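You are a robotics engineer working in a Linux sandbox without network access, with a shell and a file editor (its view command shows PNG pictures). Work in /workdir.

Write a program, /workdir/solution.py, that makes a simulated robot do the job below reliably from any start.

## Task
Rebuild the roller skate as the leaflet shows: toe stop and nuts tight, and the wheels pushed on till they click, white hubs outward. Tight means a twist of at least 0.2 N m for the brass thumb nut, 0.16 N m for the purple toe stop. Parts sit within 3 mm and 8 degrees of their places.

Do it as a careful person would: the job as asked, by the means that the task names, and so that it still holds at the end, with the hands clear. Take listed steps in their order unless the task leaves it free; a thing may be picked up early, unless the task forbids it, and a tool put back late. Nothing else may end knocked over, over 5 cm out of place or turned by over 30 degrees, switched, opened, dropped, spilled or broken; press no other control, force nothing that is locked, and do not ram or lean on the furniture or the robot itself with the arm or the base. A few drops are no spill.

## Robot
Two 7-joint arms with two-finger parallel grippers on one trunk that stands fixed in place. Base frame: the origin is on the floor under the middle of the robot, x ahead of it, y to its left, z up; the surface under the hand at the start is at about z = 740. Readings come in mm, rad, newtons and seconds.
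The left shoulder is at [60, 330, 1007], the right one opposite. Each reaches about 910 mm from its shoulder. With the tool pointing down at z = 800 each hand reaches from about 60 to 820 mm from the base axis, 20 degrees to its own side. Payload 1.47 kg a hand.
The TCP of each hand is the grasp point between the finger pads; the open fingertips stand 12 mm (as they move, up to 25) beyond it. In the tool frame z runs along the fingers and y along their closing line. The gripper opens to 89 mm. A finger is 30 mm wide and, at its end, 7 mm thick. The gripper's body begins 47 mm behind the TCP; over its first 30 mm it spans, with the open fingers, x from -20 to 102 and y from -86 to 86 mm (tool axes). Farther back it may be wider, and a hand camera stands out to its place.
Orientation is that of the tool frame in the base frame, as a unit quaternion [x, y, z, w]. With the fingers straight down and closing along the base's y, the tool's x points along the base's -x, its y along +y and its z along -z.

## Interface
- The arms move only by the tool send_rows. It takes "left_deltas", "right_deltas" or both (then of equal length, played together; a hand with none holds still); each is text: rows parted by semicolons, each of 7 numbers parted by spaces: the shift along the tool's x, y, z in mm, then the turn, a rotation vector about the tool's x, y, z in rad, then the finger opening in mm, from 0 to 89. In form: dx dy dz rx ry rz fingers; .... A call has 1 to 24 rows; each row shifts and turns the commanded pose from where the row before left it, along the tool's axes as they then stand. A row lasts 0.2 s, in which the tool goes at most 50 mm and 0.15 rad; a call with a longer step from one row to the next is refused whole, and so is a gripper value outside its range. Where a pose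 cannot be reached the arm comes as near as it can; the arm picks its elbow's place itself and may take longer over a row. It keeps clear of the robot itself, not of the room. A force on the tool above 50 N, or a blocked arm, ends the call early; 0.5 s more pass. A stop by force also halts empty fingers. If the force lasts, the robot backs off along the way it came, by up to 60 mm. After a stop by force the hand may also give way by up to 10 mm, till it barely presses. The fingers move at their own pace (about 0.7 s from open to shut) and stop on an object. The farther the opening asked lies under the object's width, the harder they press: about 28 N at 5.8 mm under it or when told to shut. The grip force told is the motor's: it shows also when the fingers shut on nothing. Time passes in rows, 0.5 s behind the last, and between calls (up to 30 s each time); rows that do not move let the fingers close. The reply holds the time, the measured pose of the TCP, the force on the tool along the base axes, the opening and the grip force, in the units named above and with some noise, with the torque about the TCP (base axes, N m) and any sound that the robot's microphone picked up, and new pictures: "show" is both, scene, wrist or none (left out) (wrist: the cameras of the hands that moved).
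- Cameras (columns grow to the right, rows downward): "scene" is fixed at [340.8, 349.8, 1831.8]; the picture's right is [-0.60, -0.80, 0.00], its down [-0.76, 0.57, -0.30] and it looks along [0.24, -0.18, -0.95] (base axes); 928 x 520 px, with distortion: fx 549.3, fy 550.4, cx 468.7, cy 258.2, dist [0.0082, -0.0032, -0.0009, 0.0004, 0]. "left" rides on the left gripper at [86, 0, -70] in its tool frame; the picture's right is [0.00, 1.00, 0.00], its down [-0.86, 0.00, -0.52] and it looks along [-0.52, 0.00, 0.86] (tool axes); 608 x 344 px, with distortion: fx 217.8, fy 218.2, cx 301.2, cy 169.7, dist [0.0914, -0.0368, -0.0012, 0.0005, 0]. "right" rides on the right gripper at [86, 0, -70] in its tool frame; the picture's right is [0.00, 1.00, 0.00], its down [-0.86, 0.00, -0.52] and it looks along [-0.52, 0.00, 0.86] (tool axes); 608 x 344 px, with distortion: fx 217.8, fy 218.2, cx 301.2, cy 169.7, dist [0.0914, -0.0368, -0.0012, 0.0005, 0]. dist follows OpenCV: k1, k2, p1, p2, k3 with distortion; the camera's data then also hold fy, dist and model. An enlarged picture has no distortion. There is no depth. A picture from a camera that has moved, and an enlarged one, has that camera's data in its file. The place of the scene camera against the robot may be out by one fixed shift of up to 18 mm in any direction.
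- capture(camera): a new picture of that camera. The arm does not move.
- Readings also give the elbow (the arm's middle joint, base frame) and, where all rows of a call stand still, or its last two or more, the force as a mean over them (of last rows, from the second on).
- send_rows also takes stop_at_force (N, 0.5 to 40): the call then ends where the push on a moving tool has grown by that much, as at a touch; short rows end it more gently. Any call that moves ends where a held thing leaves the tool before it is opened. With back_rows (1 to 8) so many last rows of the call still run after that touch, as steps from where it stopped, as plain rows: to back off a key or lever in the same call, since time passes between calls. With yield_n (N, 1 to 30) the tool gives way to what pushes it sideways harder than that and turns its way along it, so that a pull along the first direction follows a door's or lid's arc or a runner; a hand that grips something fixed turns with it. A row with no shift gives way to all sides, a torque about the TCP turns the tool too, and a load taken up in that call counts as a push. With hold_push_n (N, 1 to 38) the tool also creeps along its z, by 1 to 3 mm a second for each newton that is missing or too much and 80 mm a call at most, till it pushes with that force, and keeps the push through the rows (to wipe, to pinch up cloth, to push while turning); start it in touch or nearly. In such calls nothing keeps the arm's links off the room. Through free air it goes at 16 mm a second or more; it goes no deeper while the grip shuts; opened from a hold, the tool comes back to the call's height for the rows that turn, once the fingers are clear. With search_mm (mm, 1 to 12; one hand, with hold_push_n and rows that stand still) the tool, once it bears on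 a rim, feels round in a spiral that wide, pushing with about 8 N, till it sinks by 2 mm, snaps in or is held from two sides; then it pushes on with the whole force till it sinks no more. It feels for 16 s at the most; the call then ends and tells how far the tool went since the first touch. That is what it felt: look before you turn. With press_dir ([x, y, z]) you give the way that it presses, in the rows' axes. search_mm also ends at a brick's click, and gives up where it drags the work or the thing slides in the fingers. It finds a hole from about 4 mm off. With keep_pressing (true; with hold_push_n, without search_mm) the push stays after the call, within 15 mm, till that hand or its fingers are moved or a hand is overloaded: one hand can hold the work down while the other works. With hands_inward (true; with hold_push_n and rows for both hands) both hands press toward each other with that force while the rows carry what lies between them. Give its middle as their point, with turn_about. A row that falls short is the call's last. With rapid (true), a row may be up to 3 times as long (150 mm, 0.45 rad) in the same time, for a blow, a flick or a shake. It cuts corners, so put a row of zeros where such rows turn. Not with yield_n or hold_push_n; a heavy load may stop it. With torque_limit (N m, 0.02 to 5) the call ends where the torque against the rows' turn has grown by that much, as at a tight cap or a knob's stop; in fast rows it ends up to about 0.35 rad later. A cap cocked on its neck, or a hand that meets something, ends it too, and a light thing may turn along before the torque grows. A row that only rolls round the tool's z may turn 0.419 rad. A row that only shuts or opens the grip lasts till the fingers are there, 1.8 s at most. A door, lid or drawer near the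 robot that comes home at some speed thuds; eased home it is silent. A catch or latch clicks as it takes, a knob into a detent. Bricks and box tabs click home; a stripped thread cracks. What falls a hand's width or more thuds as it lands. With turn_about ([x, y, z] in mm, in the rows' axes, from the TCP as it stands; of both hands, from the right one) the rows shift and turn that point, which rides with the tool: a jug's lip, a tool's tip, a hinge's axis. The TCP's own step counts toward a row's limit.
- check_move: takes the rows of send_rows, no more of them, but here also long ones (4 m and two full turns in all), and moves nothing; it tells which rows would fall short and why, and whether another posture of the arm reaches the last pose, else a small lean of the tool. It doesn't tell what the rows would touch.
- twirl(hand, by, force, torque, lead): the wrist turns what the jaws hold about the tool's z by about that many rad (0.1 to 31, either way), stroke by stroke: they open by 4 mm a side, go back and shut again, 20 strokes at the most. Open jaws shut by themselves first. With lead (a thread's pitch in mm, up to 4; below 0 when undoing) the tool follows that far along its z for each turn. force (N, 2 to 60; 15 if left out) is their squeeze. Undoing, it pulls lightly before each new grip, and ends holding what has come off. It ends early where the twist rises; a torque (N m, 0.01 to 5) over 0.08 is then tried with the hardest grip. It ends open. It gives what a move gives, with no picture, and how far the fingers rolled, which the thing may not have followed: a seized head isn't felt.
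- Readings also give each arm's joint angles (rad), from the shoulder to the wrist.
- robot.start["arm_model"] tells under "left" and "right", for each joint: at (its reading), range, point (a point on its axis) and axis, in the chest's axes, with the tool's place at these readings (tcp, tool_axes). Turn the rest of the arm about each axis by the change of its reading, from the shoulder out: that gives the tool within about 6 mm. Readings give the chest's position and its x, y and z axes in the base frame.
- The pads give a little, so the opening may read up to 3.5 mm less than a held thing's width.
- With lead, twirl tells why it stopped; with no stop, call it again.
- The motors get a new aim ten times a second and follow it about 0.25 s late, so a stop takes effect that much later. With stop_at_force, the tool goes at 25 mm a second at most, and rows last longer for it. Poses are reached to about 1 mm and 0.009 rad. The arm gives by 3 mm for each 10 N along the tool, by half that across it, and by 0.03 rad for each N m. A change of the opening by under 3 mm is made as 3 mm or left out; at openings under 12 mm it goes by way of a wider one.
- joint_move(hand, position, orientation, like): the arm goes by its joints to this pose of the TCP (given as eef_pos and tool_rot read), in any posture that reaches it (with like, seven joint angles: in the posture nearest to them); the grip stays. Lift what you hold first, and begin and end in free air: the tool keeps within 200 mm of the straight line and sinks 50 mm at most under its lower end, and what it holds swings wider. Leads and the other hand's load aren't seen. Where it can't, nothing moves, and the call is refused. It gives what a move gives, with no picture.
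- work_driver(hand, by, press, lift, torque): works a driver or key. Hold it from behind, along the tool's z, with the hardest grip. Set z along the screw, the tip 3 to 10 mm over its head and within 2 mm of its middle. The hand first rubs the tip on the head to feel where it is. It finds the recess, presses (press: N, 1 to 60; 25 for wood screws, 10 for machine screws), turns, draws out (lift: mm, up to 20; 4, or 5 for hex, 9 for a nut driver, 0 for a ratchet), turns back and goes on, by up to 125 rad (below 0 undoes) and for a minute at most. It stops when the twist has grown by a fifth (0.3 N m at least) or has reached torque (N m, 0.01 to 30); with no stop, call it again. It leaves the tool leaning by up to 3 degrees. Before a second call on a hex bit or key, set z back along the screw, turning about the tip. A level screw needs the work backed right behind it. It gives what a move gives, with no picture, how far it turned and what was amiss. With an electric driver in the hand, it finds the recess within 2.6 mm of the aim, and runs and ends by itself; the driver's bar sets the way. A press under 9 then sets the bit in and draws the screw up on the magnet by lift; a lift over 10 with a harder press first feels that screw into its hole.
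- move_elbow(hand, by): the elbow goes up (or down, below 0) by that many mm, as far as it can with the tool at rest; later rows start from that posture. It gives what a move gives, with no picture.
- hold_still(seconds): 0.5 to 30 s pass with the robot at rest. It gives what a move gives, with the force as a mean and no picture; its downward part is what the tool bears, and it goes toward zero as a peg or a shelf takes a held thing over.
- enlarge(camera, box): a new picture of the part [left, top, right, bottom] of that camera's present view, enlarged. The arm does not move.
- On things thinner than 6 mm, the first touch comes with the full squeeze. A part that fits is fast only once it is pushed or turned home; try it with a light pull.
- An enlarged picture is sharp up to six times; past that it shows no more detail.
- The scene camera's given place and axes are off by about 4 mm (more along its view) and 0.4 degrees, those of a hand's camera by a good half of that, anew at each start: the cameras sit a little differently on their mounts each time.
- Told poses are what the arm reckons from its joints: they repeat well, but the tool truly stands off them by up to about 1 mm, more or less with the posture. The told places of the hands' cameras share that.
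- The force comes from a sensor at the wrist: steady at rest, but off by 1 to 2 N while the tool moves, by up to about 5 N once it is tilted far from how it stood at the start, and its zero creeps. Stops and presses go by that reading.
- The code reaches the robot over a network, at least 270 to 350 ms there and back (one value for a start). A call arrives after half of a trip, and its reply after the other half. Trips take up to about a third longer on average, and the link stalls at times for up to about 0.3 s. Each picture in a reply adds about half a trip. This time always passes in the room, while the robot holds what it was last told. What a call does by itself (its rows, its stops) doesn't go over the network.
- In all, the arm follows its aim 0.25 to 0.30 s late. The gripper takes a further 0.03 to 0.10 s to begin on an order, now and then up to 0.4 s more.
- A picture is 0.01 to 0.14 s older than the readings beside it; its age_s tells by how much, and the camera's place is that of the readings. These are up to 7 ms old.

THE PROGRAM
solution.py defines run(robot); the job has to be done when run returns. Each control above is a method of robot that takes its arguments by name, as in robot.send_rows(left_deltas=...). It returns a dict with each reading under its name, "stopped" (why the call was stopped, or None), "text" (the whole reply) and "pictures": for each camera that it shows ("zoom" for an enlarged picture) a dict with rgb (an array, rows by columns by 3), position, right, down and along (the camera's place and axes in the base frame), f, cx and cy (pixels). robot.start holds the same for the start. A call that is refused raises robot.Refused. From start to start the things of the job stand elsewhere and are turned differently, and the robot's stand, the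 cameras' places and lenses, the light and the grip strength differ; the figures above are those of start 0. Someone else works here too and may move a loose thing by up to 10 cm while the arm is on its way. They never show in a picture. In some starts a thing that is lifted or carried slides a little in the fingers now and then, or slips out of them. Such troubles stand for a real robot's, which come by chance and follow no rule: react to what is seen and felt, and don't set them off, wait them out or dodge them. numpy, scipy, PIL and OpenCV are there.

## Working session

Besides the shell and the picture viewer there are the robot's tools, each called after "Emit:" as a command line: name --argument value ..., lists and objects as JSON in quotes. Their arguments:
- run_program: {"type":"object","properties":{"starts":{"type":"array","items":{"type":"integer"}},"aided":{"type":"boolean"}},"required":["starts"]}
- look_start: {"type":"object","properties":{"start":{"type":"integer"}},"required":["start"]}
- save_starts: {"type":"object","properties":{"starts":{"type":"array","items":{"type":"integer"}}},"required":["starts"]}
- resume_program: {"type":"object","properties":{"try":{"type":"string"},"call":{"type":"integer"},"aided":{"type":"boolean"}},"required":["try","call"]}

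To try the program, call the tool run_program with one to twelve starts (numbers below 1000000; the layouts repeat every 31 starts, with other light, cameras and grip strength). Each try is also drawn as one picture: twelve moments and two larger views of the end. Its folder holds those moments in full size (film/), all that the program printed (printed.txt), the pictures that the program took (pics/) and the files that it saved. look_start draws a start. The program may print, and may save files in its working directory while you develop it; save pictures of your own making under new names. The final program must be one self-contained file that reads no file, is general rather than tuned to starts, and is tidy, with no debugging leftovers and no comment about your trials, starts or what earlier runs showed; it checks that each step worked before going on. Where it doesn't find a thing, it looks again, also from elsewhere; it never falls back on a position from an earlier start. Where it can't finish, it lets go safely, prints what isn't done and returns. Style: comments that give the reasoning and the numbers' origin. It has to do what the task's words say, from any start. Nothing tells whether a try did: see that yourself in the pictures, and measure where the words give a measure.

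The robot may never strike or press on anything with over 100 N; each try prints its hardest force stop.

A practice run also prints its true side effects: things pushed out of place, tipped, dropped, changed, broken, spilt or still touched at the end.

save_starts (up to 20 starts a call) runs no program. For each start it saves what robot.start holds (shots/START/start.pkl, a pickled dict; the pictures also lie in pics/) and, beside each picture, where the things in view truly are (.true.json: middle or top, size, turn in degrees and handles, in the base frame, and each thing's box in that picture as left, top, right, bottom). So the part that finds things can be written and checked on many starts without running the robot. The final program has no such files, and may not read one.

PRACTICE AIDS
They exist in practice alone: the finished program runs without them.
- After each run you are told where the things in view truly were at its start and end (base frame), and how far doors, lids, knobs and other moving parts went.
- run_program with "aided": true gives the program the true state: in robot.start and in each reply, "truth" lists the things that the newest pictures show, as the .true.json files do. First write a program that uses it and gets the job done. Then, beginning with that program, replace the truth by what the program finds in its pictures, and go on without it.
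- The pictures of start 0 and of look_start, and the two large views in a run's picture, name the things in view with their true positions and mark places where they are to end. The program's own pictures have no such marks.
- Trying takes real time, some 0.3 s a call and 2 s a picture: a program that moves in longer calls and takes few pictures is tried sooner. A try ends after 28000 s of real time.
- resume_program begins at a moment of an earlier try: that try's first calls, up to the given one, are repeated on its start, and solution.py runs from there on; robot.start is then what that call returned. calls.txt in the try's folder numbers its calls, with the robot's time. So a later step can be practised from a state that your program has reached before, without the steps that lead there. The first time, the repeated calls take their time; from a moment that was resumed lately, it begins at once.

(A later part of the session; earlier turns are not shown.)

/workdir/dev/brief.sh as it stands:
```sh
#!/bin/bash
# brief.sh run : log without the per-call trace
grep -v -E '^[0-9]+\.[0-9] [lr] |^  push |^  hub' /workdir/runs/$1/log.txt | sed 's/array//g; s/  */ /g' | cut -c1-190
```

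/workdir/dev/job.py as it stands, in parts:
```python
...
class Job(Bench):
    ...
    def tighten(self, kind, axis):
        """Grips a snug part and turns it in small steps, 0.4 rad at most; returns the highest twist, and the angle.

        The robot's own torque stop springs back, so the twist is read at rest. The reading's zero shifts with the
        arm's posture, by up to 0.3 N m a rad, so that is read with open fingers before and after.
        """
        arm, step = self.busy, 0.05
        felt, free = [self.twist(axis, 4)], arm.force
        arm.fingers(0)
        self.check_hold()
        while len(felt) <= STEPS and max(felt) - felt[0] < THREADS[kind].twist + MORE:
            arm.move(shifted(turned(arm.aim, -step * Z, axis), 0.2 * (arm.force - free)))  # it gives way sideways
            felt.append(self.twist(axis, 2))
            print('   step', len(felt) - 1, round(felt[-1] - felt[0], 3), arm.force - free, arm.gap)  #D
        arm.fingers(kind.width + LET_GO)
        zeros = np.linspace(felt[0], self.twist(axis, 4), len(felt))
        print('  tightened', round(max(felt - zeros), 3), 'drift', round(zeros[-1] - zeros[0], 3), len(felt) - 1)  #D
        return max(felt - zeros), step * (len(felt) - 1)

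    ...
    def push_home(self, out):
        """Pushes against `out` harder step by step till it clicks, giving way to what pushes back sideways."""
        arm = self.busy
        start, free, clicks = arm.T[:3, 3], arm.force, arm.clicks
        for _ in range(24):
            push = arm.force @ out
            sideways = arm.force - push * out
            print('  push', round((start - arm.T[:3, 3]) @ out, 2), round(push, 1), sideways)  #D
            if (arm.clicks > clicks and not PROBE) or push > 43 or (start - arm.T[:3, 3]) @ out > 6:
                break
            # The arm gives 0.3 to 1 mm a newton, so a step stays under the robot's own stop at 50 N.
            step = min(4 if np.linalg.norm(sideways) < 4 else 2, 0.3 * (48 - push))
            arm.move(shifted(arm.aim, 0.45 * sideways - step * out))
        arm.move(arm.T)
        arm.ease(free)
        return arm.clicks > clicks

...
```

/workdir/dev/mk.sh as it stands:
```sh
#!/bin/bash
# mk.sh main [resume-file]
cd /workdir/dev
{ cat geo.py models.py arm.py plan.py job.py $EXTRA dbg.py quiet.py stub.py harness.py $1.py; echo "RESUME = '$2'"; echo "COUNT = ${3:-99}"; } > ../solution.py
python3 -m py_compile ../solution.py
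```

Emit:
resume_program --try "025_start5" --call 433

```text
start 5: the program ran to its end; ended at 1491 s after 332 calls; force stops 0; side effects: none; picture: runs/031_start5/film.png
truly, at the start (base frame, mm): steel washer middle [685.0, 360.0, 760.0], turned -101.0 degrees; orange cushion middle [696.0, 414.0, 756.0], turned -101.0 degrees; blue cushion middle [706.0, 468.0, 755.0], turned -101.0 degrees; steel washer middle [717.0, 522.0, 760.0], turned -101.0 degrees; skate truck middle [617.0, 555.0, 773.0], turned -11.0 degrees; steel washer middle [765.0, -25.0, 760.0], turned -86.0 degrees; orange cushion middle [769.0, -80.0, 756.0], turned -86.0 degrees; blue cushion middle [772.0, -135.0, 755.0], turned -86.0 degrees; steel washer middle [776.0, -190.0, 760.0], turned -86.0 degrees; skate truck middle [673.0, -209.0, 773.0], turned 4.0 degrees; pink wheel middle [582.0, 378.0, 780.0], turned -78.0 degrees; pink wheel middle [595.0, 444.0, 780.0], turned -79.0 degrees; brass thumb nut middle [728.0, 579.0, 755.0], turned -101.0 degrees; pink wheel middle [660.0, -29.0, 780.0], turned -109.0 degrees; pink wheel middle [665.0, -96.0, 780.0], turned -109.0 degrees; brass thumb nut middle [779.0, -248.0, 755.0], turned -86.0 degrees
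truly, at the end (base frame, mm): steel washer middle [760.0, 110.0, 946.0], turned -57.0 degrees; orange cushion middle [760.0, 110.0, 921.0], turned -69.0 degrees; blue cushion middle [761.0, 110.0, 938.0], turned -48.0 degrees; steel washer middle [760.0, 110.0, 912.0], turned -90.0 degrees; skate truck middle [663.0, 110.0, 926.0], turned 178.0 degrees; steel washer middle [676.0, 109.0, 912.0], turned -70.0 degrees; orange cushion middle [675.0, 109.0, 921.0], turned -132.0 degrees; blue cushion middle [676.0, 110.0, 938.0], turned -137.0 degrees; steel washer middle [676.0, 109.0, 946.0], turned -49.0 degrees; skate truck middle [773.0, 109.0, 926.0], turned 0.0 degrees; pink wheel middle [784.0, 161.0, 942.0], turned -180.0 degrees; pink wheel middle [595.0, 444.0, 780.0], turned -11.0 degrees; brass thumb nut middle [760.0, 110.0, 954.0], turned -48.0 degrees; pink wheel middle [660.0, -29.0, 780.0], turned -120.0 degrees; pink wheel middle [665.0, -96.0, 780.0], turned -92.0 degrees; brass thumb nut middle [676.0, 110.0, 954.0], turned 12.0 degrees
front brass thumb nut: the fingers closed to 0.0 mm on the brass thumb nut; trying again
```

```bash
cd /workdir/dev; ./brief.sh 031_start5 | tail -110 | cut -c1-130
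```

```text
resuming (np.float64(0.5562097279426227), '/workdir/runs/025_start5/ck433.pkl')
CHECKPOINT 435
== front brass thumb nut: right cost 6.64 from [ 780.95 -248.8 756.32] z [ 0.38 0.52 -0.77] -> [ 0.11 0.63 -0.77] arc 90
 pick brass thumb nut 0.71 (([ 780.56, -248.3 , 755.68]), ([-0.4 , 0.5 , -0.64]), ([-0., 0., 0.]))
front brass thumb nut: the fingers closed to 0.0 mm on the brass thumb nut; trying again
 wide brass thumb nut [ 780.95 -248.8 755. ] [[723.0, -196.0, 756.0]]
 stray 0.68 [ 722.43 -197.98 755.46] [0.01 0.04 1. ]
 two looks 0.56 [ 722.51 -197.48 754.49] [ 0. -0. 1.] air -1.0 leaning 0.56 [ 722.57 -197.42 754.47] [0.06 0.02 1. ]
== front brass thumb nut: right cost 8.53 from [ 722.59 -197.62 755.5 ] z [ 0.43 -0.25 -0.87] -> [ 0.17 0.47 -0.87] arc 70
 pick brass thumb nut 0.65 (([ 721.98, -197.66, 756.83]), ([-0.62, -0.04, 1.33]), ([ 0., 0., -0.]))
 held 0.59 [-0.62 -0.18 0.14] [-0.05 0.12 -0. ] slid 0.64 [-0.45 -0.18 1. ] [-0.37 0.68 0.01]
 host 0.82 [-0.81 -0.03 -0.74] pin 0.73 [-0.03 -0.01 -0. ]
 felt 7.12 [0.06 0.57 7.22]
 stroke 8.7 False 70 [0.07 0.68 7.12] F [-4.8 1.9 0.6] 26.9
 stroke 8.41 False 70 [0.05 0.89 7.77] F [-4.8 1. 1.8] 26.9
 stroke 8.12 False 70 [0.35 0.85 7.97] F [-4.6 1.7 1.4] 26.9
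 stroke 7.83 False 70 [-0.01 1.42 7.36] F [-4.9 -1.2 2. ] 26.9
 stroke 7.54 False 70 [-0.02 1.09 7.26] F [-3.2 0.1 1.5] 26.9
 stroke 7.25 False 70 [0.13 1.36 6.96] F [-3.8 0.6 1.3] 26.9
 stroke 6.96 False 70 [0.08 1.2 6.66] F [-3.5 0. 1.8] 26.4
 stroke 6.66 False 70 [0.12 0.72 6.06] F [-4.4 0.3 1.3] 26.0
 stroke 6.37 False 70 [-0.15 1.26 6.16] F [-3.9 0.1 1.6] 25.7
 stroke 6.08 False 70 [-0.01 1.15 5.77] F [-4.1 1.1 1.2] 25.7
 stroke 5.79 False 70 [-0.11 1.33 5.16] F [-3.9 0.7 1.3] 25.7
 stroke 5.5 False 70 [0.17 0.95 5.67] F [-5.1 1.5 2.3] 25.7
 stroke 5.21 False 70 [0.16 1.27 5.06] F [-4.1 0.6 1.2] 25.7
 stroke 4.91 False 70 [0.08 1.19 4.37] F [-4.3 1.5 1.3] 25.7
 stroke 4.62 False 70 [0.13 0.99 4.17] F [-4.4 1.6 1.8] 25.7
 stroke 4.33 False 70 [0.2 1.07 4.67] F [-4.8 0.9 3.1] 25.7
 stroke 4.04 False 70 [-0.11 1.12 3.96] F [-4.8 1.3 1.7] 25.7
 stroke 3.74 False 70 [-0.06 1.4 3.26] F [-3.2 0.2 1.7] 25.7
 stroke 3.45 False 70 [0.24 0.87 3.57] F [-4.8 1.7 3.3] 25.7
 stroke 3.16 False 70 [0.11 1.25 2.47] F [-3.7 0.6 1.8] 25.7
 stroke 2.87 False 71 [0.02 1.12 2.06] F [-4. 1.4 1.3] 25.7
 stroke 2.57 False 70 [0.42 0.73 2.76] F [-4.5 1.7 3. ] 25.7
 stroke 2.28 False 70 [0.23 1.09 1.96] F [-3.8 1.8 1.9] 25.7
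 stroke 1.99 False 71 [-0.12 1.35 1.66] F [-4.3 1.5 1.6] 25.7
 stroke 1.69 False 71 [-0.08 1.25 1.36] F [-3.4 1.3 1.2] 25.7
 stroke 1.4 False 71 [0.17 1.28 1.16] F [-3.9 1.8 1.7] 25.7
 stroke 1.1 False 70 [0.13 1.37 1.36] F [-4.2 2.3 1.5] 25.7
 stroke 0.81 False 70 [0.25 0.89 0.96] F [-4.1 2.6 2.1] 25.7
 stroke 0.52 False 70 [0.3 1.01 1.06] F [-3.9 2.7 1.6] 25.7
 stroke 0.23 False 70 [0.22 0.94 0.86] F [-3.7 2.5 1.5] 25.7
 stroke -0.07 True 9 [-0.38 0.8 0.86] F [-0.1 1. 0.5] 25.7
 step 1 0.0 [-3.2 -0.1 0.1] 26.4
 step 2 0.069 [-1.2 -1.3 0.3] 26.0
 step 3 0.197 [ 0.6 -0.5 0.2] 25.7
 step 4 0.211 [1.2 0.7 0. ] 26.0
 step 5 0.282 [ 0.9 -0.7 -0.3] 26.0
 step 6 0.318 [-1.1 0.9 0.3] 26.0
 step 7 0.358 [ 0.4 0.4 -0.2] 26.4
 step 8 0.296 [-0.5 -1.2 -0.2] 26.4
 tightened 0.368 drift -0.011 8
 step 1 0.167 [-2.7 1.2 0. ] 25.7
 step 2 0.276 [0.6 0.4 0.1] 25.7
 step 3 0.393 [ 0.3 -0.6 -0.2] 26.0
 step 4 0.413 [ 0.3 -0.6 -0.1] 26.4
 step 5 0.306 [2.3 0.3 0.3] 26.4
 step 6 0.29 [0.6 1.9 0.3] 26.9
 step 7 0.23 [2.1 2.7 0.1] 26.9
 step 8 0.262 [-0.1 -0.7 0.2] 26.9
 tightened 0.412 drift 0.001 8
 step 1 0.316 [0.3 3.5 0.2] 26.4
 step 2 0.35 [1.6 2.5 0.2] 26.9
 step 3 0.335 [2.6 2.3 0. ] 26.9
 step 4 0.297 [2.9 2.6 0.2] 26.9
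 step 5 0.156 [2.5 0.8 0.1] 26.9
 step 6 0.016 [2.6 0.7 0.1] 26.9
 step 7 0.041 [2.6 0.3 0.3] 26.4
 step 8 0.097 [4. 1.2 0.2] 26.0
 tightened 0.349 drift 0.003 8
 step 1 0.22 [-2.1 1.1 -0.1] 26.9
 step 2 0.164 [1. 1. 0.6] 26.9
 step 3 0.121 [ 0.1 -1.2 0.1] 26.9
 step 4 0.097 [-1.2 1.2 0.2] 26.4
 step 5 -0.042 [-0.9 -0.5 0.1] 26.0
 step 6 0.06 [1. 0. 0.4] 25.7
 step 7 0.205 [ 0.5 -0.3 0.1] 25.7
 step 8 0.28 [ 1.2 -0.3 -0.1] 26.0
 tightened 0.282 drift -0.001 8
 step 1 -0.0 [-3.8 0.2 0.4] 26.0
 step 2 0.1 [-1.3 -1.4 0.2] 26.0
 step 3 0.252 [ 1.5 -0.2 -0.1] 25.7
 step 4 0.337 [ 0.8 -1.2 -0.1] 26.0
 step 5 0.429 [2.9 1.1 0.3] 26.4
 step 6 0.291 [0.6 2.1 1. ] 26.4
 step 7 0.257 [-2.1 1.1 0.4] 26.9
 step 8 0.241 [-1.8 1.5 0. ] 26.9
 tightened 0.43 drift -0.001 8
 step 1 0.386 [-1.4 1.5 0.3] 26.0
 step 2 0.309 [-0.1 -0.3 0. ] 26.4
 step 3 0.337 [2.7 1.8 0.1] 26.9
 step 4 0.305 [2.6 2.2 0.1] 26.9
 step 5 0.158 [ 0.3 -0.1 0.1] 26.9
 step 6 0.158 [ 0.2 -0.1 0. ] 26.9
 step 7 0.143 [ 0.2 -0.3 -0.1] 26.9
 step 8 -0.018 [ 1.7 -0.3 -0.1] 26.9
 tightened 0.392 drift -0.047 8
 seated 0.58 [-0.09 -0.31 0.61] [-0.35 -0.85 -0. ]
CHECKPOINT 737
== rear left wheel: left cost 3.42 from [583.67 378.21 780.45] z [ 0.12 -0.25 -0.96] -> [ 0.48 -0.24 -0.84] arc 0
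 pick wheel 0.5 (([582.66, 375.95, 780.72]), ([-1.01, -2.26, 0.27]), ([-0. , 0. , -0.04]))
 held 0.64 [ 0.03 -0.52 0.12] [ 0.01 0.02 -0. ] slid 0.64 [-0.09 -0.52 0.22] [ 0.2 0.01 -0.01]
 host 0.6 [-0.51 -0.71 0.12] pin 0.32 [0.04 0. 0.07]
 pressed 1.72 [ 0.28 -0.61 2.01]
 seated 0.45 [ 0.6 -0.24 0.25] [ 0.08 0.69 -0. ]
```

```bash
cd /workdir/dev; sed -i 's/while len(felt) <= STEPS and max(felt) - felt\[0\] < THREADS\[kind\].twist + MORE:/while len(felt) <= 8 and max(felt) - felt[0] < THREADS[kind].twist + 0.14:  # the pads slip at 0.35 N m or more/' job.py; sed -i 's/ and not PROBE) or push/) or push/; s/if (arm.clicks > clicks) or push/if arm.clicks > clicks or push/' job.py; grep -n "len(felt) <=\|clicks > clicks" job.py; ./mk.sh main ""
```

```text
548:        while len(felt) <= 8 and max(felt) - felt[0] < THREADS[kind].twist + 0.14:  # the pads slip at 0.35 N m or more
603:            if arm.clicks > clicks or push > 43 or (start - arm.T[:3, 3]) @ out > 6:
610:        return arm.clicks > clicks
```

Emit:
run_program --starts '[10,11,12,13,14,15]'

```text
start 10: the program ran to its end; ended at 1551 s after 797 calls; force stops 0; side effects: none; picture: runs/032_start10/film.png
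truly, at the start (base frame, mm): steel washer middle [669.0, 278.0, 760.0], turned -103.0 degrees; orange cushion middle [682.0, 332.0, 756.0], turned -103.0 degrees; blue cushion middle [694.0, 386.0, 755.0], turned -103.0 degrees; steel washer middle [706.0, 439.0, 760.0], turned -103.0 degrees; skate truck middle [608.0, 475.0, 773.0], turned -13.0 degrees; steel washer middle [740.0, -112.0, 760.0], turned -80.0 degrees; orange cushion middle [750.0, -166.0, 756.0], turned -80.0 degrees; blue cushion middle [760.0, -220.0, 755.0], turned -80.0 degrees; steel washer middle [769.0, -274.0, 760.0], turned -80.0 degrees; skate truck middle [669.0, -305.0, 773.0], turned 10.0 degrees; pink wheel middle [566.0, 299.0, 780.0], turned -80.0 degrees; pink wheel middle [581.0, 365.0, 780.0], turned -80.0 degrees; brass thumb nut middle [719.0, 496.0, 755.0], turned -103.0 degrees; pink wheel middle [637.0, -127.0, 780.0], turned -103.0 degrees; pink wheel middle [648.0, -194.0, 780.0], turned -103.0 degrees; brass thumb nut middle [779.0, -332.0, 755.0], turned -80.0 degrees
truly, at the end (base frame, mm): steel washer middle [760.0, 110.0, 946.0], turned -107.0 degrees; orange cushion middle [760.0, 110.0, 921.0], turned -69.0 degrees; blue cushion middle [759.0, 110.0, 938.0], turned -49.0 degrees; steel washer middle [759.0, 110.0, 912.0], turned -70.0 degrees; skate truck middle [773.0, 110.0, 926.0], turned 0.0 degrees; steel washer middle [675.0, 110.0, 912.0], turned -21.0 degrees; orange cushion middle [675.0, 110.0, 921.0], turned -8.0 degrees; blue cushion middle [675.0, 110.0, 938.0], turned -22.0 degrees; steel washer middle [676.0, 110.0, 946.0], turned -24.0 degrees; skate truck middle [663.0, 109.0, 926.0], turned -179.0 degrees; pink wheel middle [651.0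, 161.0, 942.0], turned -179.0 degrees; pink wheel middle [784.0, 162.0, 942.0], turned -180.0 degrees; brass thumb nut middle [760.0, 110.0, 954.0], turned -49.0 degrees; pink wheel middle [653.0, 58.0, 942.0], turned 1.0 degrees; pink wheel middle [785.0, 59.0, 942.0], turned 0.0 degrees; brass thumb nut middle [676.0, 110.0, 954.0], turned 51.0 degrees
ALL DONE []

start 11: the program ran to its end; ended at 3391 s after 1186 calls; force stops 0; side effects: skate truck0 on the floor; picture: runs/032_start11/film.png
truly, at the start (base frame, mm): steel washer middle [694.0, 231.0, 760.0], turned -94.0 degrees; orange cushion middle [698.0, 285.0, 756.0], turned -94.0 degrees; blue cushion middle [702.0, 340.0, 755.0], turned -94.0 degrees; steel washer middle [705.0, 395.0, 760.0], turned -94.0 degrees; skate truck middle [603.0, 415.0, 773.0], turned -4.0 degrees; steel washer middle [693.0, -113.0, 760.0], turned -90.0 degrees; orange cushion middle [693.0, -168.0, 756.0], turned -90.0 degrees; blue cushion middle [694.0, -223.0, 755.0], turned -90.0 degrees; steel washer middle [694.0, -278.0, 760.0], turned -90.0 degrees; skate truck middle [590.0, -292.0, 773.0], turned 0.0 degrees; pink wheel middle [589.0, 235.0, 780.0], turned -71.0 degrees; pink wheel middle [594.0, 303.0, 780.0], turned -72.0 degrees; brass thumb nut middle [709.0, 453.0, 755.0], turned -94.0 degrees; pink wheel middle [588.0, -111.0, 780.0], turned -112.0 degrees; pink wheel middle [588.0, -179.0, 780.0], turned -112.0 degrees; brass thumb nut middle [694.0, -336.0, 755.0], turned -90.0 degrees
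truly, at the end (base frame, mm): steel washer middle [760.0, 111.0, 913.0], turned -58.0 degrees; orange cushion middle [760.0, 111.0, 921.0], turned -59.0 degrees; blue cushion middle [702.0, 340.0, 755.0], turned -94.0 degrees; steel washer middle [705.0, 395.0, 760.0], turned -94.0 degrees; skate truck middle [398.0, 1227.0, 18.0], turned -45.0 degrees; steel washer middle [693.0, -113.0, 760.0], turned -90.0 degrees; orange cushion middle [675.0, 111.0, 921.0], turned -9.0 degrees; blue cushion middle [693.0, -223.0, 755.0], turned -90.0 degrees; steel washer middle [675.0, 110.0, 913.0], turned 2.0 degrees; skate truck middle [797.0, -407.0, 758.0], turned -167.0 degrees; pink wheel middle [589.0, 235.0, 780.0], turned -54.0 degrees; pink wheel middle [594.0, 303.0, 780.0], turned -163.0 degrees; brass thumb nut middle [709.0, 453.0, 755.0], turned -94.0 degrees; pink wheel middle [588.0, -111.0, 780.0], turned -79.0 degrees; pink wheel middle [588.0, -179.0, 780.0], turned 111.0 degrees; brass thumb nut middle [694.0, -336.0, 755.0], turned -90.0 degrees
rear truck: the truck slipped out of the fingers; trying again
rear truck: the truck slipped out of the fingers; trying again
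== turn over truck: left cost 11.29 w 29.2 z [ 0.19 -0.03 -0.98] hand
rear truck: the truck slipped out of the fingers; trying again
== turn over truck: right cost 10.27 w 29.2 z [ 0.52  0.29 -0.8 ] hand
rear truck: the fingers closed to 0.0 mm on the truck; trying again
== turn over truck: right cost 10.29 w 29.2 z [ 0.52  0.29 -0.8 ] hand
rear truck: the truck is not where it was; trying again
== turn over truck: right cost 9.53 w 29.2 z [ 0.66  0.24 -0.71] hand
rear truck: the fingers closed to 0.0 mm on the truck; trying again
== turn over truck: left cost 9.53 w 29.2 z [ 0.37  0.33 -0.87] hand
rear truck: the truck is not where it was; trying again
== turn over truck: right cost 9.63 w 29.2 z [ 0.66  0.26 -0.7 ] hand
rear truck: the truck is not where it was; trying again
DEFEAT the rear truck could not be fitted

start 12: the program ran to its end; ended at 1501 s after 720 calls; force stops 0; side effects: none; picture: runs/032_start12/film.png
truly, at the start (base frame, mm): steel washer middle [643.0, 185.0, 760.0], turned -100.0 degrees; orange cushion middle [652.0, 240.0, 756.0], turned -100.0 degrees; blue cushion middle [662.0, 294.0, 755.0], turned -100.0 degrees; steel washer middle [671.0, 348.0, 760.0], turned -100.0 degrees; skate truck middle [571.0, 379.0, 773.0], turned -10.0 degrees; steel washer middle [797.0, -55.0, 760.0], turned -93.0 degrees; orange cushion middle [793.0, -109.0, 756.0], turned -93.0 degrees; blue cushion middle [790.0, -164.0, 755.0], turned -93.0 degrees; steel washer middle [787.0, -219.0, 760.0], turned -93.0 degrees; skate truck middle [683.0, -226.0, 773.0], turned -3.0 degrees; pink wheel middle [539.0, 200.0, 780.0], turned -30.0 degrees; pink wheel middle [550.0, 267.0, 780.0], turned -30.0 degrees; brass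 thumb nut middle [681.0, 405.0, 755.0], turned -100.0 degrees; pink wheel middle [692.0, -46.0, 780.0], turned -116.0 degrees; pink wheel middle [688.0, -113.0, 780.0], turned -116.0 degrees; brass thumb nut middle [784.0, -277.0, 755.0], turned -93.0 degrees
truly, at the end (base frame, mm): steel washer middle [760.0, 110.0, 946.0], turned 16.0 degrees; orange cushion middle [760.0, 110.0, 921.0], turned -58.0 degrees; blue cushion middle [761.0, 110.0, 938.0], turned -78.0 degrees; steel washer middle [760.0, 110.0, 912.0], turned -68.0 degrees; skate truck middle [663.0, 109.0, 926.0], turned -180.0 degrees; steel washer middle [677.0, 110.0, 946.0], turned -132.0 degrees; orange cushion middle [676.0, 110.0, 921.0], turned -130.0 degrees; blue cushion middle [676.0, 110.0, 938.0], turned -139.0 degrees; steel washer middle [677.0, 110.0, 912.0], turned -30.0 degrees; skate truck middle [773.0, 110.0, 926.0], turned 1.0 degrees; pink wheel middle [652.0, 161.0, 942.0], turned -180.0 degrees; pink wheel middle [783.0, 162.0, 942.0], turned -179.0 degrees; brass thumb nut middle [760.0, 110.0, 954.0], turned -6.0 degrees; pink wheel middle [652.0, 58.0, 942.0], turned 0.0 degrees; pink wheel middle [785.0, 59.0, 942.0], turned 1.0 degrees; brass thumb nut middle [676.0, 110.0, 954.0], turned 36.0 degrees
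upper front steel washer: the steel washer slipped out of the fingers; trying again
front brass thumb nut: the brass thumb nut slipped out of the fingers; trying again
ALL DONE []

start 13: the program ran to its end; ended at 2172 s after 957 calls; force stops 0; side effects: none; picture: runs/032_start13/film.png
truly, at the start (base frame, mm): steel washer middle [695.0, 264.0, 760.0], turned -95.0 degrees; orange cushion middle [700.0, 319.0, 756.0], turned -95.0 degrees; blue cushion middle [705.0, 374.0, 755.0], turned -95.0 degrees; steel washer middle [709.0, 428.0, 760.0], turned -95.0 degrees; skate truck middle [607.0, 450.0, 773.0], turned -5.0 degrees; steel washer middle [749.0, -12.0, 760.0], turned -85.0 degrees; orange cushion middle [754.0, -67.0, 756.0], turned -85.0 degrees; blue cushion middle [759.0, -121.0, 755.0], turned -85.0 degrees; steel washer middle [763.0, -176.0, 760.0], turned -85.0 degrees; skate truck middle [661.0, -199.0, 773.0], turned 5.0 degrees; pink wheel middle [590.0, 270.0, 780.0], turned -72.0 degrees; pink wheel middle [596.0, 337.0, 780.0], turned -72.0 degrees; brass thumb nut middle [714.0, 486.0, 755.0], turned -95.0 degrees; pink wheel middle [644.0, -18.0, 780.0], turned -107.0 degrees; pink wheel middle [650.0, -86.0, 780.0], turned -107.0 degrees; brass thumb nut middle [769.0, -234.0, 755.0], turned -85.0 degrees
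truly, at the end (base frame, mm): steel washer middle [760.0, 111.0, 912.0], turned -58.0 degrees; orange cushion middle [760.0, 111.0, 921.0], turned 16.0 degrees; blue cushion middle [760.0, 111.0, 938.0], turned -40.0 degrees; steel washer middle [760.0, 110.0, 946.0], turned -51.0 degrees; skate truck middle [663.0, 109.0, 926.0], turned 180.0 degrees; steel washer middle [676.0, 110.0, 946.0], turned -101.0 degrees; orange cushion middle [675.0, 110.0, 921.0], turned -90.0 degrees; blue cushion middle [675.0, 110.0, 938.0], turned -131.0 degrees; steel washer middle [677.0, 110.0, 912.0], turned -21.0 degrees; skate truck middle [773.0, 110.0, 926.0], turned 0.0 degrees; pink wheel middle [784.0, 59.0, 942.0], turned -180.0 degrees; pink wheel middle [784.0, 162.0, 942.0], turned -180.0 degrees; brass thumb nut middle [760.0, 110.0, 954.0], turned -2.0 degrees; pink wheel middle [652.0, 58.0, 942.0], turned 180.0 degrees; pink wheel middle [653.0, 161.0, 942.0], turned 0.0 degrees; brass thumb nut middle [676.0, 110.0, 954.0], turned 50.0 degrees
rear orange cushion: the orange cushion slipped out of the fingers; trying again
rear right wheel: the wheel slipped out of the fingers; trying again
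rear right wheel: the wheel slipped out of the fingers; trying again
== turn over wheel: right cost 12.08 w 54.0 z [ 0. -0. -1.] hand
front left wheel: the wheel does not go onto its pin; trying again
front left wheel: the wheel does not go onto its pin; trying again
front left wheel: the wheel is not where it was; trying again
front left wheel: the wheel does not go onto its pin; trying again
front left wheel: the wheel slipped out of the fingers; trying again
ALL DONE []

start 14: the program ran to its end; ended at 1916 s after 1020 calls; force stops 0; side effects: none; picture: runs/032_start14/film.png
truly, at the start (base frame, mm): steel washer middle [705.0, 254.0, 760.0], turned -85.0 degrees; orange cushion middle [699.0, 309.0, 756.0], turned -85.0 degrees; blue cushion middle [694.0, 364.0, 755.0], turned -85.0 degrees; steel washer middle [689.0, 419.0, 760.0], turned -85.0 degrees; skate truck middle [584.0, 422.0, 773.0], turned 5.0 degrees; steel washer middle [731.0, -48.0, 760.0], turned -81.0 degrees; orange cushion middle [740.0, -102.0, 756.0], turned -81.0 degrees; blue cushion middle [749.0, -157.0, 755.0], turned -81.0 degrees; steel washer middle [758.0, -211.0, 760.0], turned -81.0 degrees; skate truck middle [658.0, -241.0, 773.0], turned 9.0 degrees; pink wheel middle [600.0, 241.0, 780.0], turned -62.0 degrees; pink wheel middle [594.0, 309.0, 780.0], turned -62.0 degrees; brass thumb nut middle [683.0, 476.0, 755.0], turned -85.0 degrees; pink wheel middle [627.0, -62.0, 780.0], turned -103.0 degrees; pink wheel middle [638.0, -129.0, 780.0], turned -103.0 degrees; brass thumb nut middle [768.0, -268.0, 755.0], turned -81.0 degrees
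truly, at the end (base frame, mm): steel washer middle [760.0, 110.0, 912.0], turned -53.0 degrees; orange cushion middle [760.0, 110.0, 921.0], turned -161.0 degrees; blue cushion middle [760.0, 111.0, 938.0], turned -33.0 degrees; steel washer middle [760.0, 111.0, 946.0], turned -24.0 degrees; skate truck middle [773.0, 111.0, 926.0], turned 0.0 degrees; steel washer middle [676.0, 110.0, 946.0], turned -53.0 degrees; orange cushion middle [675.0, 109.0, 921.0], turned -20.0 degrees; blue cushion middle [675.0, 109.0, 938.0], turned -130.0 degrees; steel washer middle [676.0, 110.0, 912.0], turned -10.0 degrees; skate truck middle [663.0, 110.0, 926.0], turned -179.0 degrees; pink wheel middle [651.0, 161.0, 942.0], turned 1.0 degrees; pink wheel middle [784.0, 162.0, 942.0], turned 180.0 degrees; brass thumb nut middle [760.0, 110.0, 954.0], turned 12.0 degrees; pink wheel middle [653.0, 58.0, 942.0], turned 1.0 degrees; pink wheel middle [784.0, 59.0, 942.0], turned 0.0 degrees; brass thumb nut middle [676.0, 110.0, 954.0], turned 51.0 degrees
rear left wheel: the wheel is not where it was; trying again
ALL DONE []

start 15: the program ran to its end; ended at 1808 s after 920 calls; force stops 1, the hardest at 50 N; side effects: none; picture: runs/032_start15/film.png
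truly, at the start (base frame, mm): steel washer middle [676.0, 204.0, 760.0], turned -101.0 degrees; orange cushion middle [687.0, 258.0, 756.0], turned -101.0 degrees; blue cushion middle [698.0, 312.0, 755.0], turned -101.0 degrees; steel washer middle [709.0, 366.0, 760.0], turned -101.0 degrees; skate truck middle [610.0, 399.0, 773.0], turned -11.0 degrees; steel washer middle [743.0, -160.0, 760.0], turned -113.0 degrees; orange cushion middle [721.0, -211.0, 756.0], turned -113.0 degrees; blue cushion middle [699.0, -261.0, 755.0], turned -113.0 degrees; steel washer middle [677.0, -312.0, 760.0], turned -113.0 degrees; skate truck middle [577.0, -283.0, 773.0], turned -23.0 degrees; pink wheel middle [573.0, 222.0, 780.0], turned -79.0 degrees; pink wheel middle [586.0, 289.0, 780.0], turned -79.0 degrees; brass thumb nut middle [720.0, 423.0, 755.0], turned -101.0 degrees; pink wheel middle [647.0, -116.0, 780.0], turned -136.0 degrees; pink wheel middle [621.0, -179.0, 780.0], turned -136.0 degrees; brass thumb nut middle [655.0, -365.0, 755.0], turned -113.0 degrees
truly, at the end (base frame, mm): steel washer middle [760.0, 110.0, 946.0], turned 12.0 degrees; orange cushion middle [760.0, 110.0, 921.0], turned -70.0 degrees; blue cushion middle [760.0, 110.0, 938.0], turned -38.0 degrees; steel washer middle [760.0, 110.0, 912.0], turned -70.0 degrees; skate truck middle [663.0, 109.0, 926.0], turned 180.0 degrees; steel washer middle [676.0, 110.0, 946.0], turned -173.0 degrees; orange cushion middle [675.0, 110.0, 921.0], turned -169.0 degrees; blue cushion middle [676.0, 110.0, 938.0], turned -110.0 degrees; steel washer middle [675.0, 110.0, 912.0], turned -22.0 degrees; skate truck middle [773.0, 110.0, 926.0], turned 1.0 degrees; pink wheel middle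 [652.0, 161.0, 942.0], turned 180.0 degrees; pink wheel middle [784.0, 162.0, 942.0], turned -179.0 degrees; brass thumb nut middle [760.0, 110.0, 954.0], turned -2.0 degrees; pink wheel middle [652.0, 58.0, 942.0], turned 0.0 degrees; pink wheel middle [785.0, 59.0, 942.0], turned 1.0 degrees; brass thumb nut middle [676.0, 110.0, 954.0], turned -21.0 degrees
ALL DONE []
```

```bash
cd /workdir/dev; ./brief.sh 032_start11 | awk '/== rear truck/{f=1} f' | cut -c1-170 | head -130
```

```text
== rear truck: left cost 2.34 from [586.84 417.82 777.7 ] z [ 0.32 -0.2 -0.93] -> [ 0.34 -0.17 -0.93] arc 0
 pick truck 0.71 (([589.55, 415.75, 777.69]), ([ 2.72, -2.07, -0.02]), ([ 0. , 0. , -0.17]))
rear truck: the truck slipped out of the fingers; trying again
 wide truck [612.5 449.3 755. ] [[653.0, 408.0, 772.0], [531.0, 296.0, 772.0]]
 stray 0.57 [698.67 402.94 766.9 ] [ 0.06 0.03 -1. ]
 two looks 0.41 [702.85 401.02 753.1 ] [-0.07 -0.03 1. ] air -21.7 leaning 0.66 [698.94 403.36 769.02] [-0.02 0.01 -1. ]
== rear truck: left cost 3.14 from [ 575.85 -290.46 777.99] z [ 0.47 -0.34 -0.81] -> [ 0.47 -0.34 -0.81] arc 0
 pick truck 0.8 (([ 575.95, -291.92, 777.68]), ([ 0.09, -1.46, -0.31]), ([ 0. , -0. , -0.01]))
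rear truck: the truck slipped out of the fingers; trying again
 wide truck [716.15 110.79 901.5 ] [[758.0, 111.0, 929.0], [613.0, 111.0, 922.0], [693.0, 111.0, 922.0], [773.0, 111.0, 921.0]]
 stray 0.22 [751.07 111.13 950.23] [ 0.44 -0.35 -0.82]
 stray 0.4 [671.96 110.39 908.27] [-0.5 0.41 0.76]
 two looks 0.34 [682.96 130.66 921.85] [-1. -0.04 0.05] air 140.4 leaning 0.33 [670.33 110.96 902.29] [-0.49 0.42 0.77]
 stray 0.36 [670.19 112.33 909.42] [-0.56 0.42 0.71]
 two looks 0.34 [688.06 131.73 921.06] [-1. -0.03 -0.01] air 139.7 leaning 0.35 [687.97 131.67 921.46] [-1. -0.06 -0.01]
 stray 0.4 [754.52 114.14 930.76] [-0.46 0.46 0.76]
 two looks 0.3 [760.4 111.06 907.16] [ 0.42 0.05 -0.9 ] air 157.9 leaning 0.32 [760.32 112.44 916.14] [-0.43 0.51 0.74]
 wide truck [773.7 134.9 755. ] [[768.0, 237.0, 762.0]]
 stray 0.41 [808.94 295.29 772.13] [-0.9 0.01 0.44]
 two looks 0.39 [798.2 289.51 792.85] [-1. -0.02 0.03] air 11.6 leaning 0.34 [805.13 288.68 789.82] [-0.92 0.08 0.38]
 wide truck [736.08 202.8 755. ] [[768.0, 238.0, 762.0], [798.0, 306.0, 762.0]]
 stray 0.47 [838.03 222.21 779.93] [-0.99 -0.12 -0.04]
 two looks 0.24 [849.82 240.94 778.39] [-1. -0.1 0. ] air -3.5 leaning 0.26 [839.95 222.49 776.17] [-0.93 -0.38 -0.04]
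 stray 0.31 [774.46 280.9 786.65] [-0.8 0.43 0.42]
 wide truck [736.22 19.8 755. ] []
 wide truck [926.08 202.95 755. ] [[770.0, 238.0, 762.0], [858.0, 269.0, 762.0]]
 stray 0.38 [810.87 237.68 780.85] [-0.99 0.1 -0.04]
 two looks 0.21 [806.29 237.64 786.86] [-1. 0. -0.03] air 5.4 leaning 0.21 [806.15 237.63 786.76] [-1. 0.01 -0.03]
 wide truck [926.22 19.95 755. ] [[973.0, 172.0, 762.0]]
 stray 0.24 [953.52 222.59 748.19] [ 1. -0.01 0.06]
 wide truck [546.08 202.66 755. ] [[421.0, 95.0, 762.0], [420.0, 194.0, 762.0]]
 stray 0.45 [442.56 122.37 781.62] [-1. -0.03 -0.06]
 two looks 0.37 [438.61 120.86 767.07] [-1. 0. -0.01] air -14.1 leaning 0.39 [440.58 121.18 769.2 ] [-0.99 -0.01 -0.1 ]
 stray 0.45 [440.47 149.54 781.63] [-1. -0. 0.05]
 two looks 0.38 [426.66 148.29 765.96] [-1. -0.02 0.01] air -15.3 leaning 0.41 [417.13 148.4 758.08] [-0.88 -0.03 0.47]
 wide truck [735.94 385.8 755. ] [[764.0, 231.0, 762.0], [790.0, 364.0, 762.0], [800.0, 436.0, 762.0], [803.0, 293.0, 762.0]]
 stray 0.35 [808.79 227.04 780.36] [-0.99 0.11 -0.01]
 two looks 0.2 [811.85 223.08 773.88] [-1. 0.04 -0.02] air -7.8 leaning 0.21 [807.99 225.71 774.51] [-0.99 0.17 -0.01]
 stray 0.33 [785.2 321.64 781.46] [-0.77 -0.39 -0.51]
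 stray 0.36 [801.22 258.12 784.22] [-0.82 -0.37 0.43]
 two looks 0.25 [770.15 273.89 816.68] [-1. 0.08 0.01] air 34.9 leaning 0.33 [777.07 267.49 814.34] [-0.85 -0.32 -0.42]
 wide truck [546.22 19.66 755. ] [[422.0, -36.0, 762.0], [432.0, 38.0, 762.0]]
 stray 0.49 [441.94 -52.18 781.1 ] [-1. -0.05 0.01]
 two looks 0.39 [438.03 -54.22 767.01] [-1. 0.02 0.04] air -14.3 leaning 0.39 [438. -54.88 766.97] [-1. 0.01 0.04]
 stray 0.49 [442.59 29.48 780.79] [-1. -0.07 -0.06]
 two looks 0.37 [439.07 28.16 769.31] [-1. -0. -0.02] air -11.9 leaning 0.39 [441.11 28.08 770.77] [-0.99 0.01 -0.1 ]
 wide truck [925.94 385.95 755. ] [[864.0, 351.0, 762.0], [787.0, 364.0, 762.0], [912.0, 487.0, 762.0], [800.0, 439.0, 762.0]]
 wide truck [ 736.35 -163.2 755. ] []
 wide truck [ 926.35 -163.05 755. ] [[975.0, -227.0, 762.0]]
 stray 0.33 [ 982.69 -242.55 761.21] [-0.86 0.03 0.5 ]
 two looks 0.27 [1007. -242.93 759.67] [-1. 0.05 0.01] air -21.9 leaning 0.29 [ 985.37 -245.24 756.78] [-0.86 0.07 0.5 ]
 wide truck [545.94 385.66 755. ] [[423.0, 316.0, 762.0], [528.0, 222.0, 772.0]]
 stray 0.47 [440.93 326.27 779.99] [-1. -0.02 -0.03]
 two looks 0.39 [436.04 323.07 764.7 ] [-1. -0.01 0.03] air -16.4 leaning 0.39 [436.04 323.07 764.68] [-1. -0.01 0.03]
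 stray 0.26 [539.4 266.47 803.56] [-0.94 -0.34 -0.03]
 wide truck [ 546.35 -163.34 755. ] [[430.0, -180.0, 762.0]]
 stray 0.46 [ 439.73 -156.72 779.04] [-0.92 -0.38 -0.02]
 two looks 0.35 [ 440.8 -154.53 768.8 ] [-0.99 -0.02 -0.1 ] air -13.7 leaning 0.31 [ 440.61 -153.98 770.76] [-1. -0.04 -0.06]
 wide truck [735.81 568.8 755. ] [[780.0, 634.0, 762.0], [802.0, 424.0, 762.0]]
 stray 0.34 [808.35 588.55 794.83] [-0.92 -0.38 0.01]
 two looks 0.31 [797.44 581.42 825.9 ] [-1. -0. 0.01] air 44.8 leaning 0.3 [803.57 585.49 823.41] [-0.92 -0.39 0.01]
 wide truck [925.81 568.95 755. ] [[780.0, 633.0, 762.0], [883.0, 575.0, 762.0], [963.0, 491.0, 762.0], [848.0, 678.0, 762.0], [925.0, 408.0, 762.0]]
 stray 0.43 [811.07 590.17 778.66] [-0.92 0.39 -0.02]
 two looks 0.37 [812.31 573.14 763.28] [-1. 0.06 0.01] air -18.3 leaning 0.4 [814.05 589.46 761.44] [-0.95 0.31 0. ]
 stray 0.34 [857.16 644.66 783.31] [-0.88 0.38 0.29]
 two looks 0.21 [865.88 642.92 749.48] [ 0.37 -0.51 0.78] air -8.0 leaning 0.17 [858.45 645.04 783.87] [-0.9 0.33 0.27]
 wide truck [ 736.49 -346.19 755. ] [[767.0, -406.0, 762.0], [699.0, -374.0, 772.0], [708.0, -201.0, 772.0], [741.0, -485.0, 762.0]]
 stray 0.66 [ 806.6 -402.85 748.16] [ 0.42 -0.02 -0.91]
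 two looks 0.65 [ 806.65 -403.04 746.21] [ 0.4 0. -0.91] air -2.3 leaning 0.65 [ 806.71 -403.02 746. ] [ 0.41 -0. -0.91]
== turn over truck: left cost 11.29 w 29.2 z [ 0.19 -0.03 -0.98] hand
 pick truck 0.68 (([701.75, 400.78, 769.97]), ([ 2.81, -2.58, 0.95]), ([-0. , -0. , 0.29]))
rear truck: the truck slipped out of the fingers; trying again
 wide truck [511.7 500.1 755. ] []
 wide truck [545.81 568.66 755. ] [[428.0, 452.0, 762.0]]
 wide truck [545.94 385.66 755. ] [[425.0, 316.0, 762.0], [527.0, 226.0, 772.0]]
 stray 0.45 [441.48 325.88 779.78] [-1. -0.02 -0.06]
 two looks 0.4 [435.99 322.3 764.04] [-1. -0.01 0.02] air -17.1 leaning 0.4 [436.04 322.04 764.1 ] [-1. -0.01 0.02]
 stray 0.24 [561.68 242.76 803.01] [-0.89 -0.45 -0.02]
 wide truck [735.81 568.8 755. ] [[781.0, 634.0, 762.0]]
 stray 0.34 [808.68 599.79 778.97] [-0.92 -0.38 0.01]
 two looks 0.3 [811.27 599.22 772.92] [-1. -0.01 0.02] air -8.2 leaning 0.31 [796.44 601.86 772.34] [-0.82 -0.31 -0.48]
 wide truck [735.94 385.8 755. ] [[764.0, 231.0, 762.0], [789.0, 365.0, 762.0], [800.0, 436.0, 762.0], [803.0, 294.0, 762.0]]
 stray 0.34 [810.48 226.15 779.74] [-1. 0.06 -0.01]
 two looks 0.2 [811.59 224.39 776.19] [-1. 0.04 -0.01] air -5.4 leaning 0.21 [810.33 225.17 776.32] [-1. 0.09 -0.01]
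 stray 0.33 [776.61 308.22 770.17] [-0.83 0.39 0.4 ]
 stray 0.37 [794.88 268.25 793.28] [-1. 0.02 -0.04]
 two looks 0.31 [795.43 268.14 796.42] [-1. -0.06 0.02] air 14.8 leaning 0.34 [793.19 271.84 795.75] [-0.99 0.1 -0.11]
 wide truck [546.08 202.66 755. ] [[421.0, 97.0, 762.0], [420.0, 192.0, 762.0]]
 stray 0.44 [440.3 99.06 779.66] [-0.94 -0.34 -0.01]
 two looks 0.38 [436.96 91.1 762.45] [-1. -0.01 0. ] air -18.7 leaning 0.37 [436.39 90.29 762.22] [-0.96 -0.29 -0.03]
 stray 0.46 [440.24 149.94 782.28] [-1. 0.01 0.05]
 two looks 0.38 [437.81 150.2 764.06] [-1. -0.07 -0.03] air -18.0 leaning 0.42 [416.59 148.72 757.74] [-0.88 -0.03 0.47]
 wide truck [736.08 202.8 755. ] [[768.0, 239.0, 762.0], [798.0, 305.0, 762.0], [564.0, 210.0, 772.0]]
 stray 0.48 [837.16 222.12 777.94] [-0.9 -0.44 -0.05]
 two looks 0.23 [849.43 241.02 774.08] [-1. -0.06 -0. ] air -7.5 leaning 0.25 [837.48 222.46 771.65] [-0.89 -0.45 -0.04]
 stray 0.33 [774.79 277.25 786.65] [-0.79 0.45 0.42]
 two looks 0.37 [801.19 294.33 777.52] [-1. -0.05 -0.04] air -4.6 leaning 0.3 [776.79 282.75 769.08] [-0.76 0.48 0.43]
 wide truck [925.81 568.95 755. ] [[781.0, 633.0, 762.0], [883.0, 575.0, 762.0], [963.0, 493.0, 762.0], [838.0, 676.0, 762.0], [925.0, 409.0, 762.0]]
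 stray 0.44 [811.16 580.72 736.11] [ 0.91 -0.4 -0.05]
 two looks 0.37 [811.92 573.23 764.29] [-1. 0.06 0. ] air -17.3 leaning 0.38 [813.65 589.89 762.44] [-0.94 0.33 -0. ]
 stray 0.37 [838.61 667.03 726.64] [0.94 0.35 0.06]
 two looks 0.2 [862.2 654.65 755.66] [-1. -0.03 0.02] air -25.7 leaning 0.18 [834.63 669.46 710.1 ] [0.93 0.37 0.06]
 wide truck [925.94 385.95 755. ] [[864.0, 351.0, 762.0], [787.0, 364.0, 762.0], [799.0, 439.0, 762.0], [870.0, 489.0, 762.0], [941.0, 535.0, 762.0]]
 stray 0.5 [969.53 574.92 748.78] [ 0.93 -0.37 0. ]
 two looks 0.29 [970.43 588.19 795.42] [-1. -0.01 -0. ] air 14.3 leaning 0.22 [968.67 576.43 750.71] [ 0.95 -0.32 0. ]
 wide truck [716.15 110.79 901.5 ] [[758.0, 111.0, 929.0], [613.0, 111.0, 922.0], [693.0, 111.0, 922.0], [773.0, 111.0, 921.0]]
 stray 0.22 [754.45 114.65 942.07] [ 0.4 -0.46 -0.8 ]
 stray 0.42 [669.95 110.67 903.74] [-0.51 0.06 0.86]
 two looks 0.29 [684.71 132.07 915.52] [-1. -0. 0.02] air 134.5 leaning 0.34 [668.88 111.14 897.7 ] [-0.5 0.03 0.87]
 stray 0.36 [679.05 110.75 937.7 ] [-0.53 -0.06 0.84]
 two looks 0.31 [687.2 123.79 963.64] [-1. 0.03 0.05] air 182.2 leaning 0.33 [681.91 110.29 949.22] [-0.63 -0.02 0.78]
 stray 0.33 [759.25 109.15 920.55] [-0.11 -0.44 0.89]
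 two looks 0.34 [753.66 124.08 936.68] [-1. -0. 0.02] air 155.6 leaning 0.34 [760.06 110.14 916.59] [-0.52 -0.13 0.85]
 wide truck [546.22 19.66 755. ] [[422.0, -37.0, 762.0], [411.0, 37.0, 762.0]]
 stray 0.49 [441.68 -52.45 781.89] [-1. -0.06 0.02]
 two looks 0.37 [438.64 -56.51 767.44] [-1. 0.02 0.02] air -13.8 leaning 0.36 [438.92 -56.97 766.29] [-1. 0.08 0.02]
 stray 0.45 [441.01 1.15 781.25] [-1. -0.02 0.05]
 two looks 0.35 [451.9 0.28 766.67] [-1. -0.03 0. ] air -14.7 leaning 0.38 [437.35 1.8 767.27] [-1. -0. 0.07]
 wide truck [926.08 202.95 755. ] [[769.0, 238.0, 762.0], [858.0, 268.0, 762.0]]
 stray 0.47 [807.79 290.49 770.43] [-0.83 -0.4 0.38]
 two looks 0.33 [800.2 294.29 771.32] [-1. -0.04 0.02] air -10.1 leaning 0.34 [808.06 291.33 767.85] [-0.87 -0.31 0.38]
 wide truck [736.22 19.8 755. ] []
 wide truck [926.22 19.95 755. ] [[973.0, 171.0, 762.0]]
 stray 0.24 [975.47 221.76 748.8 ] [ 0.91 -0.41 -0.01]
 wide truck [ 546.35 -163.34 755. ] [[429.0, -178.0, 762.0]]
 stray 0.45 [ 439.58 -155.72 778.66] [-0.92 -0.39 -0.02]
 two looks 0.37 [ 435.84 -156.3 764.04] [-1. -0.02 -0.01] air -17.3 leaning 0.37 [ 437.26 -154.66 762.54] [-1. -0.04 0.01]
 wide truck [ 736.35 -163.2 755. ] []
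 wide truck [ 926.35 -163.05 755. ] [[975.0, -231.0, 762.0]]
 stray 0.55 [1024.79 -222.09 731.76] [ 0.8 0.38 -0.46]
```

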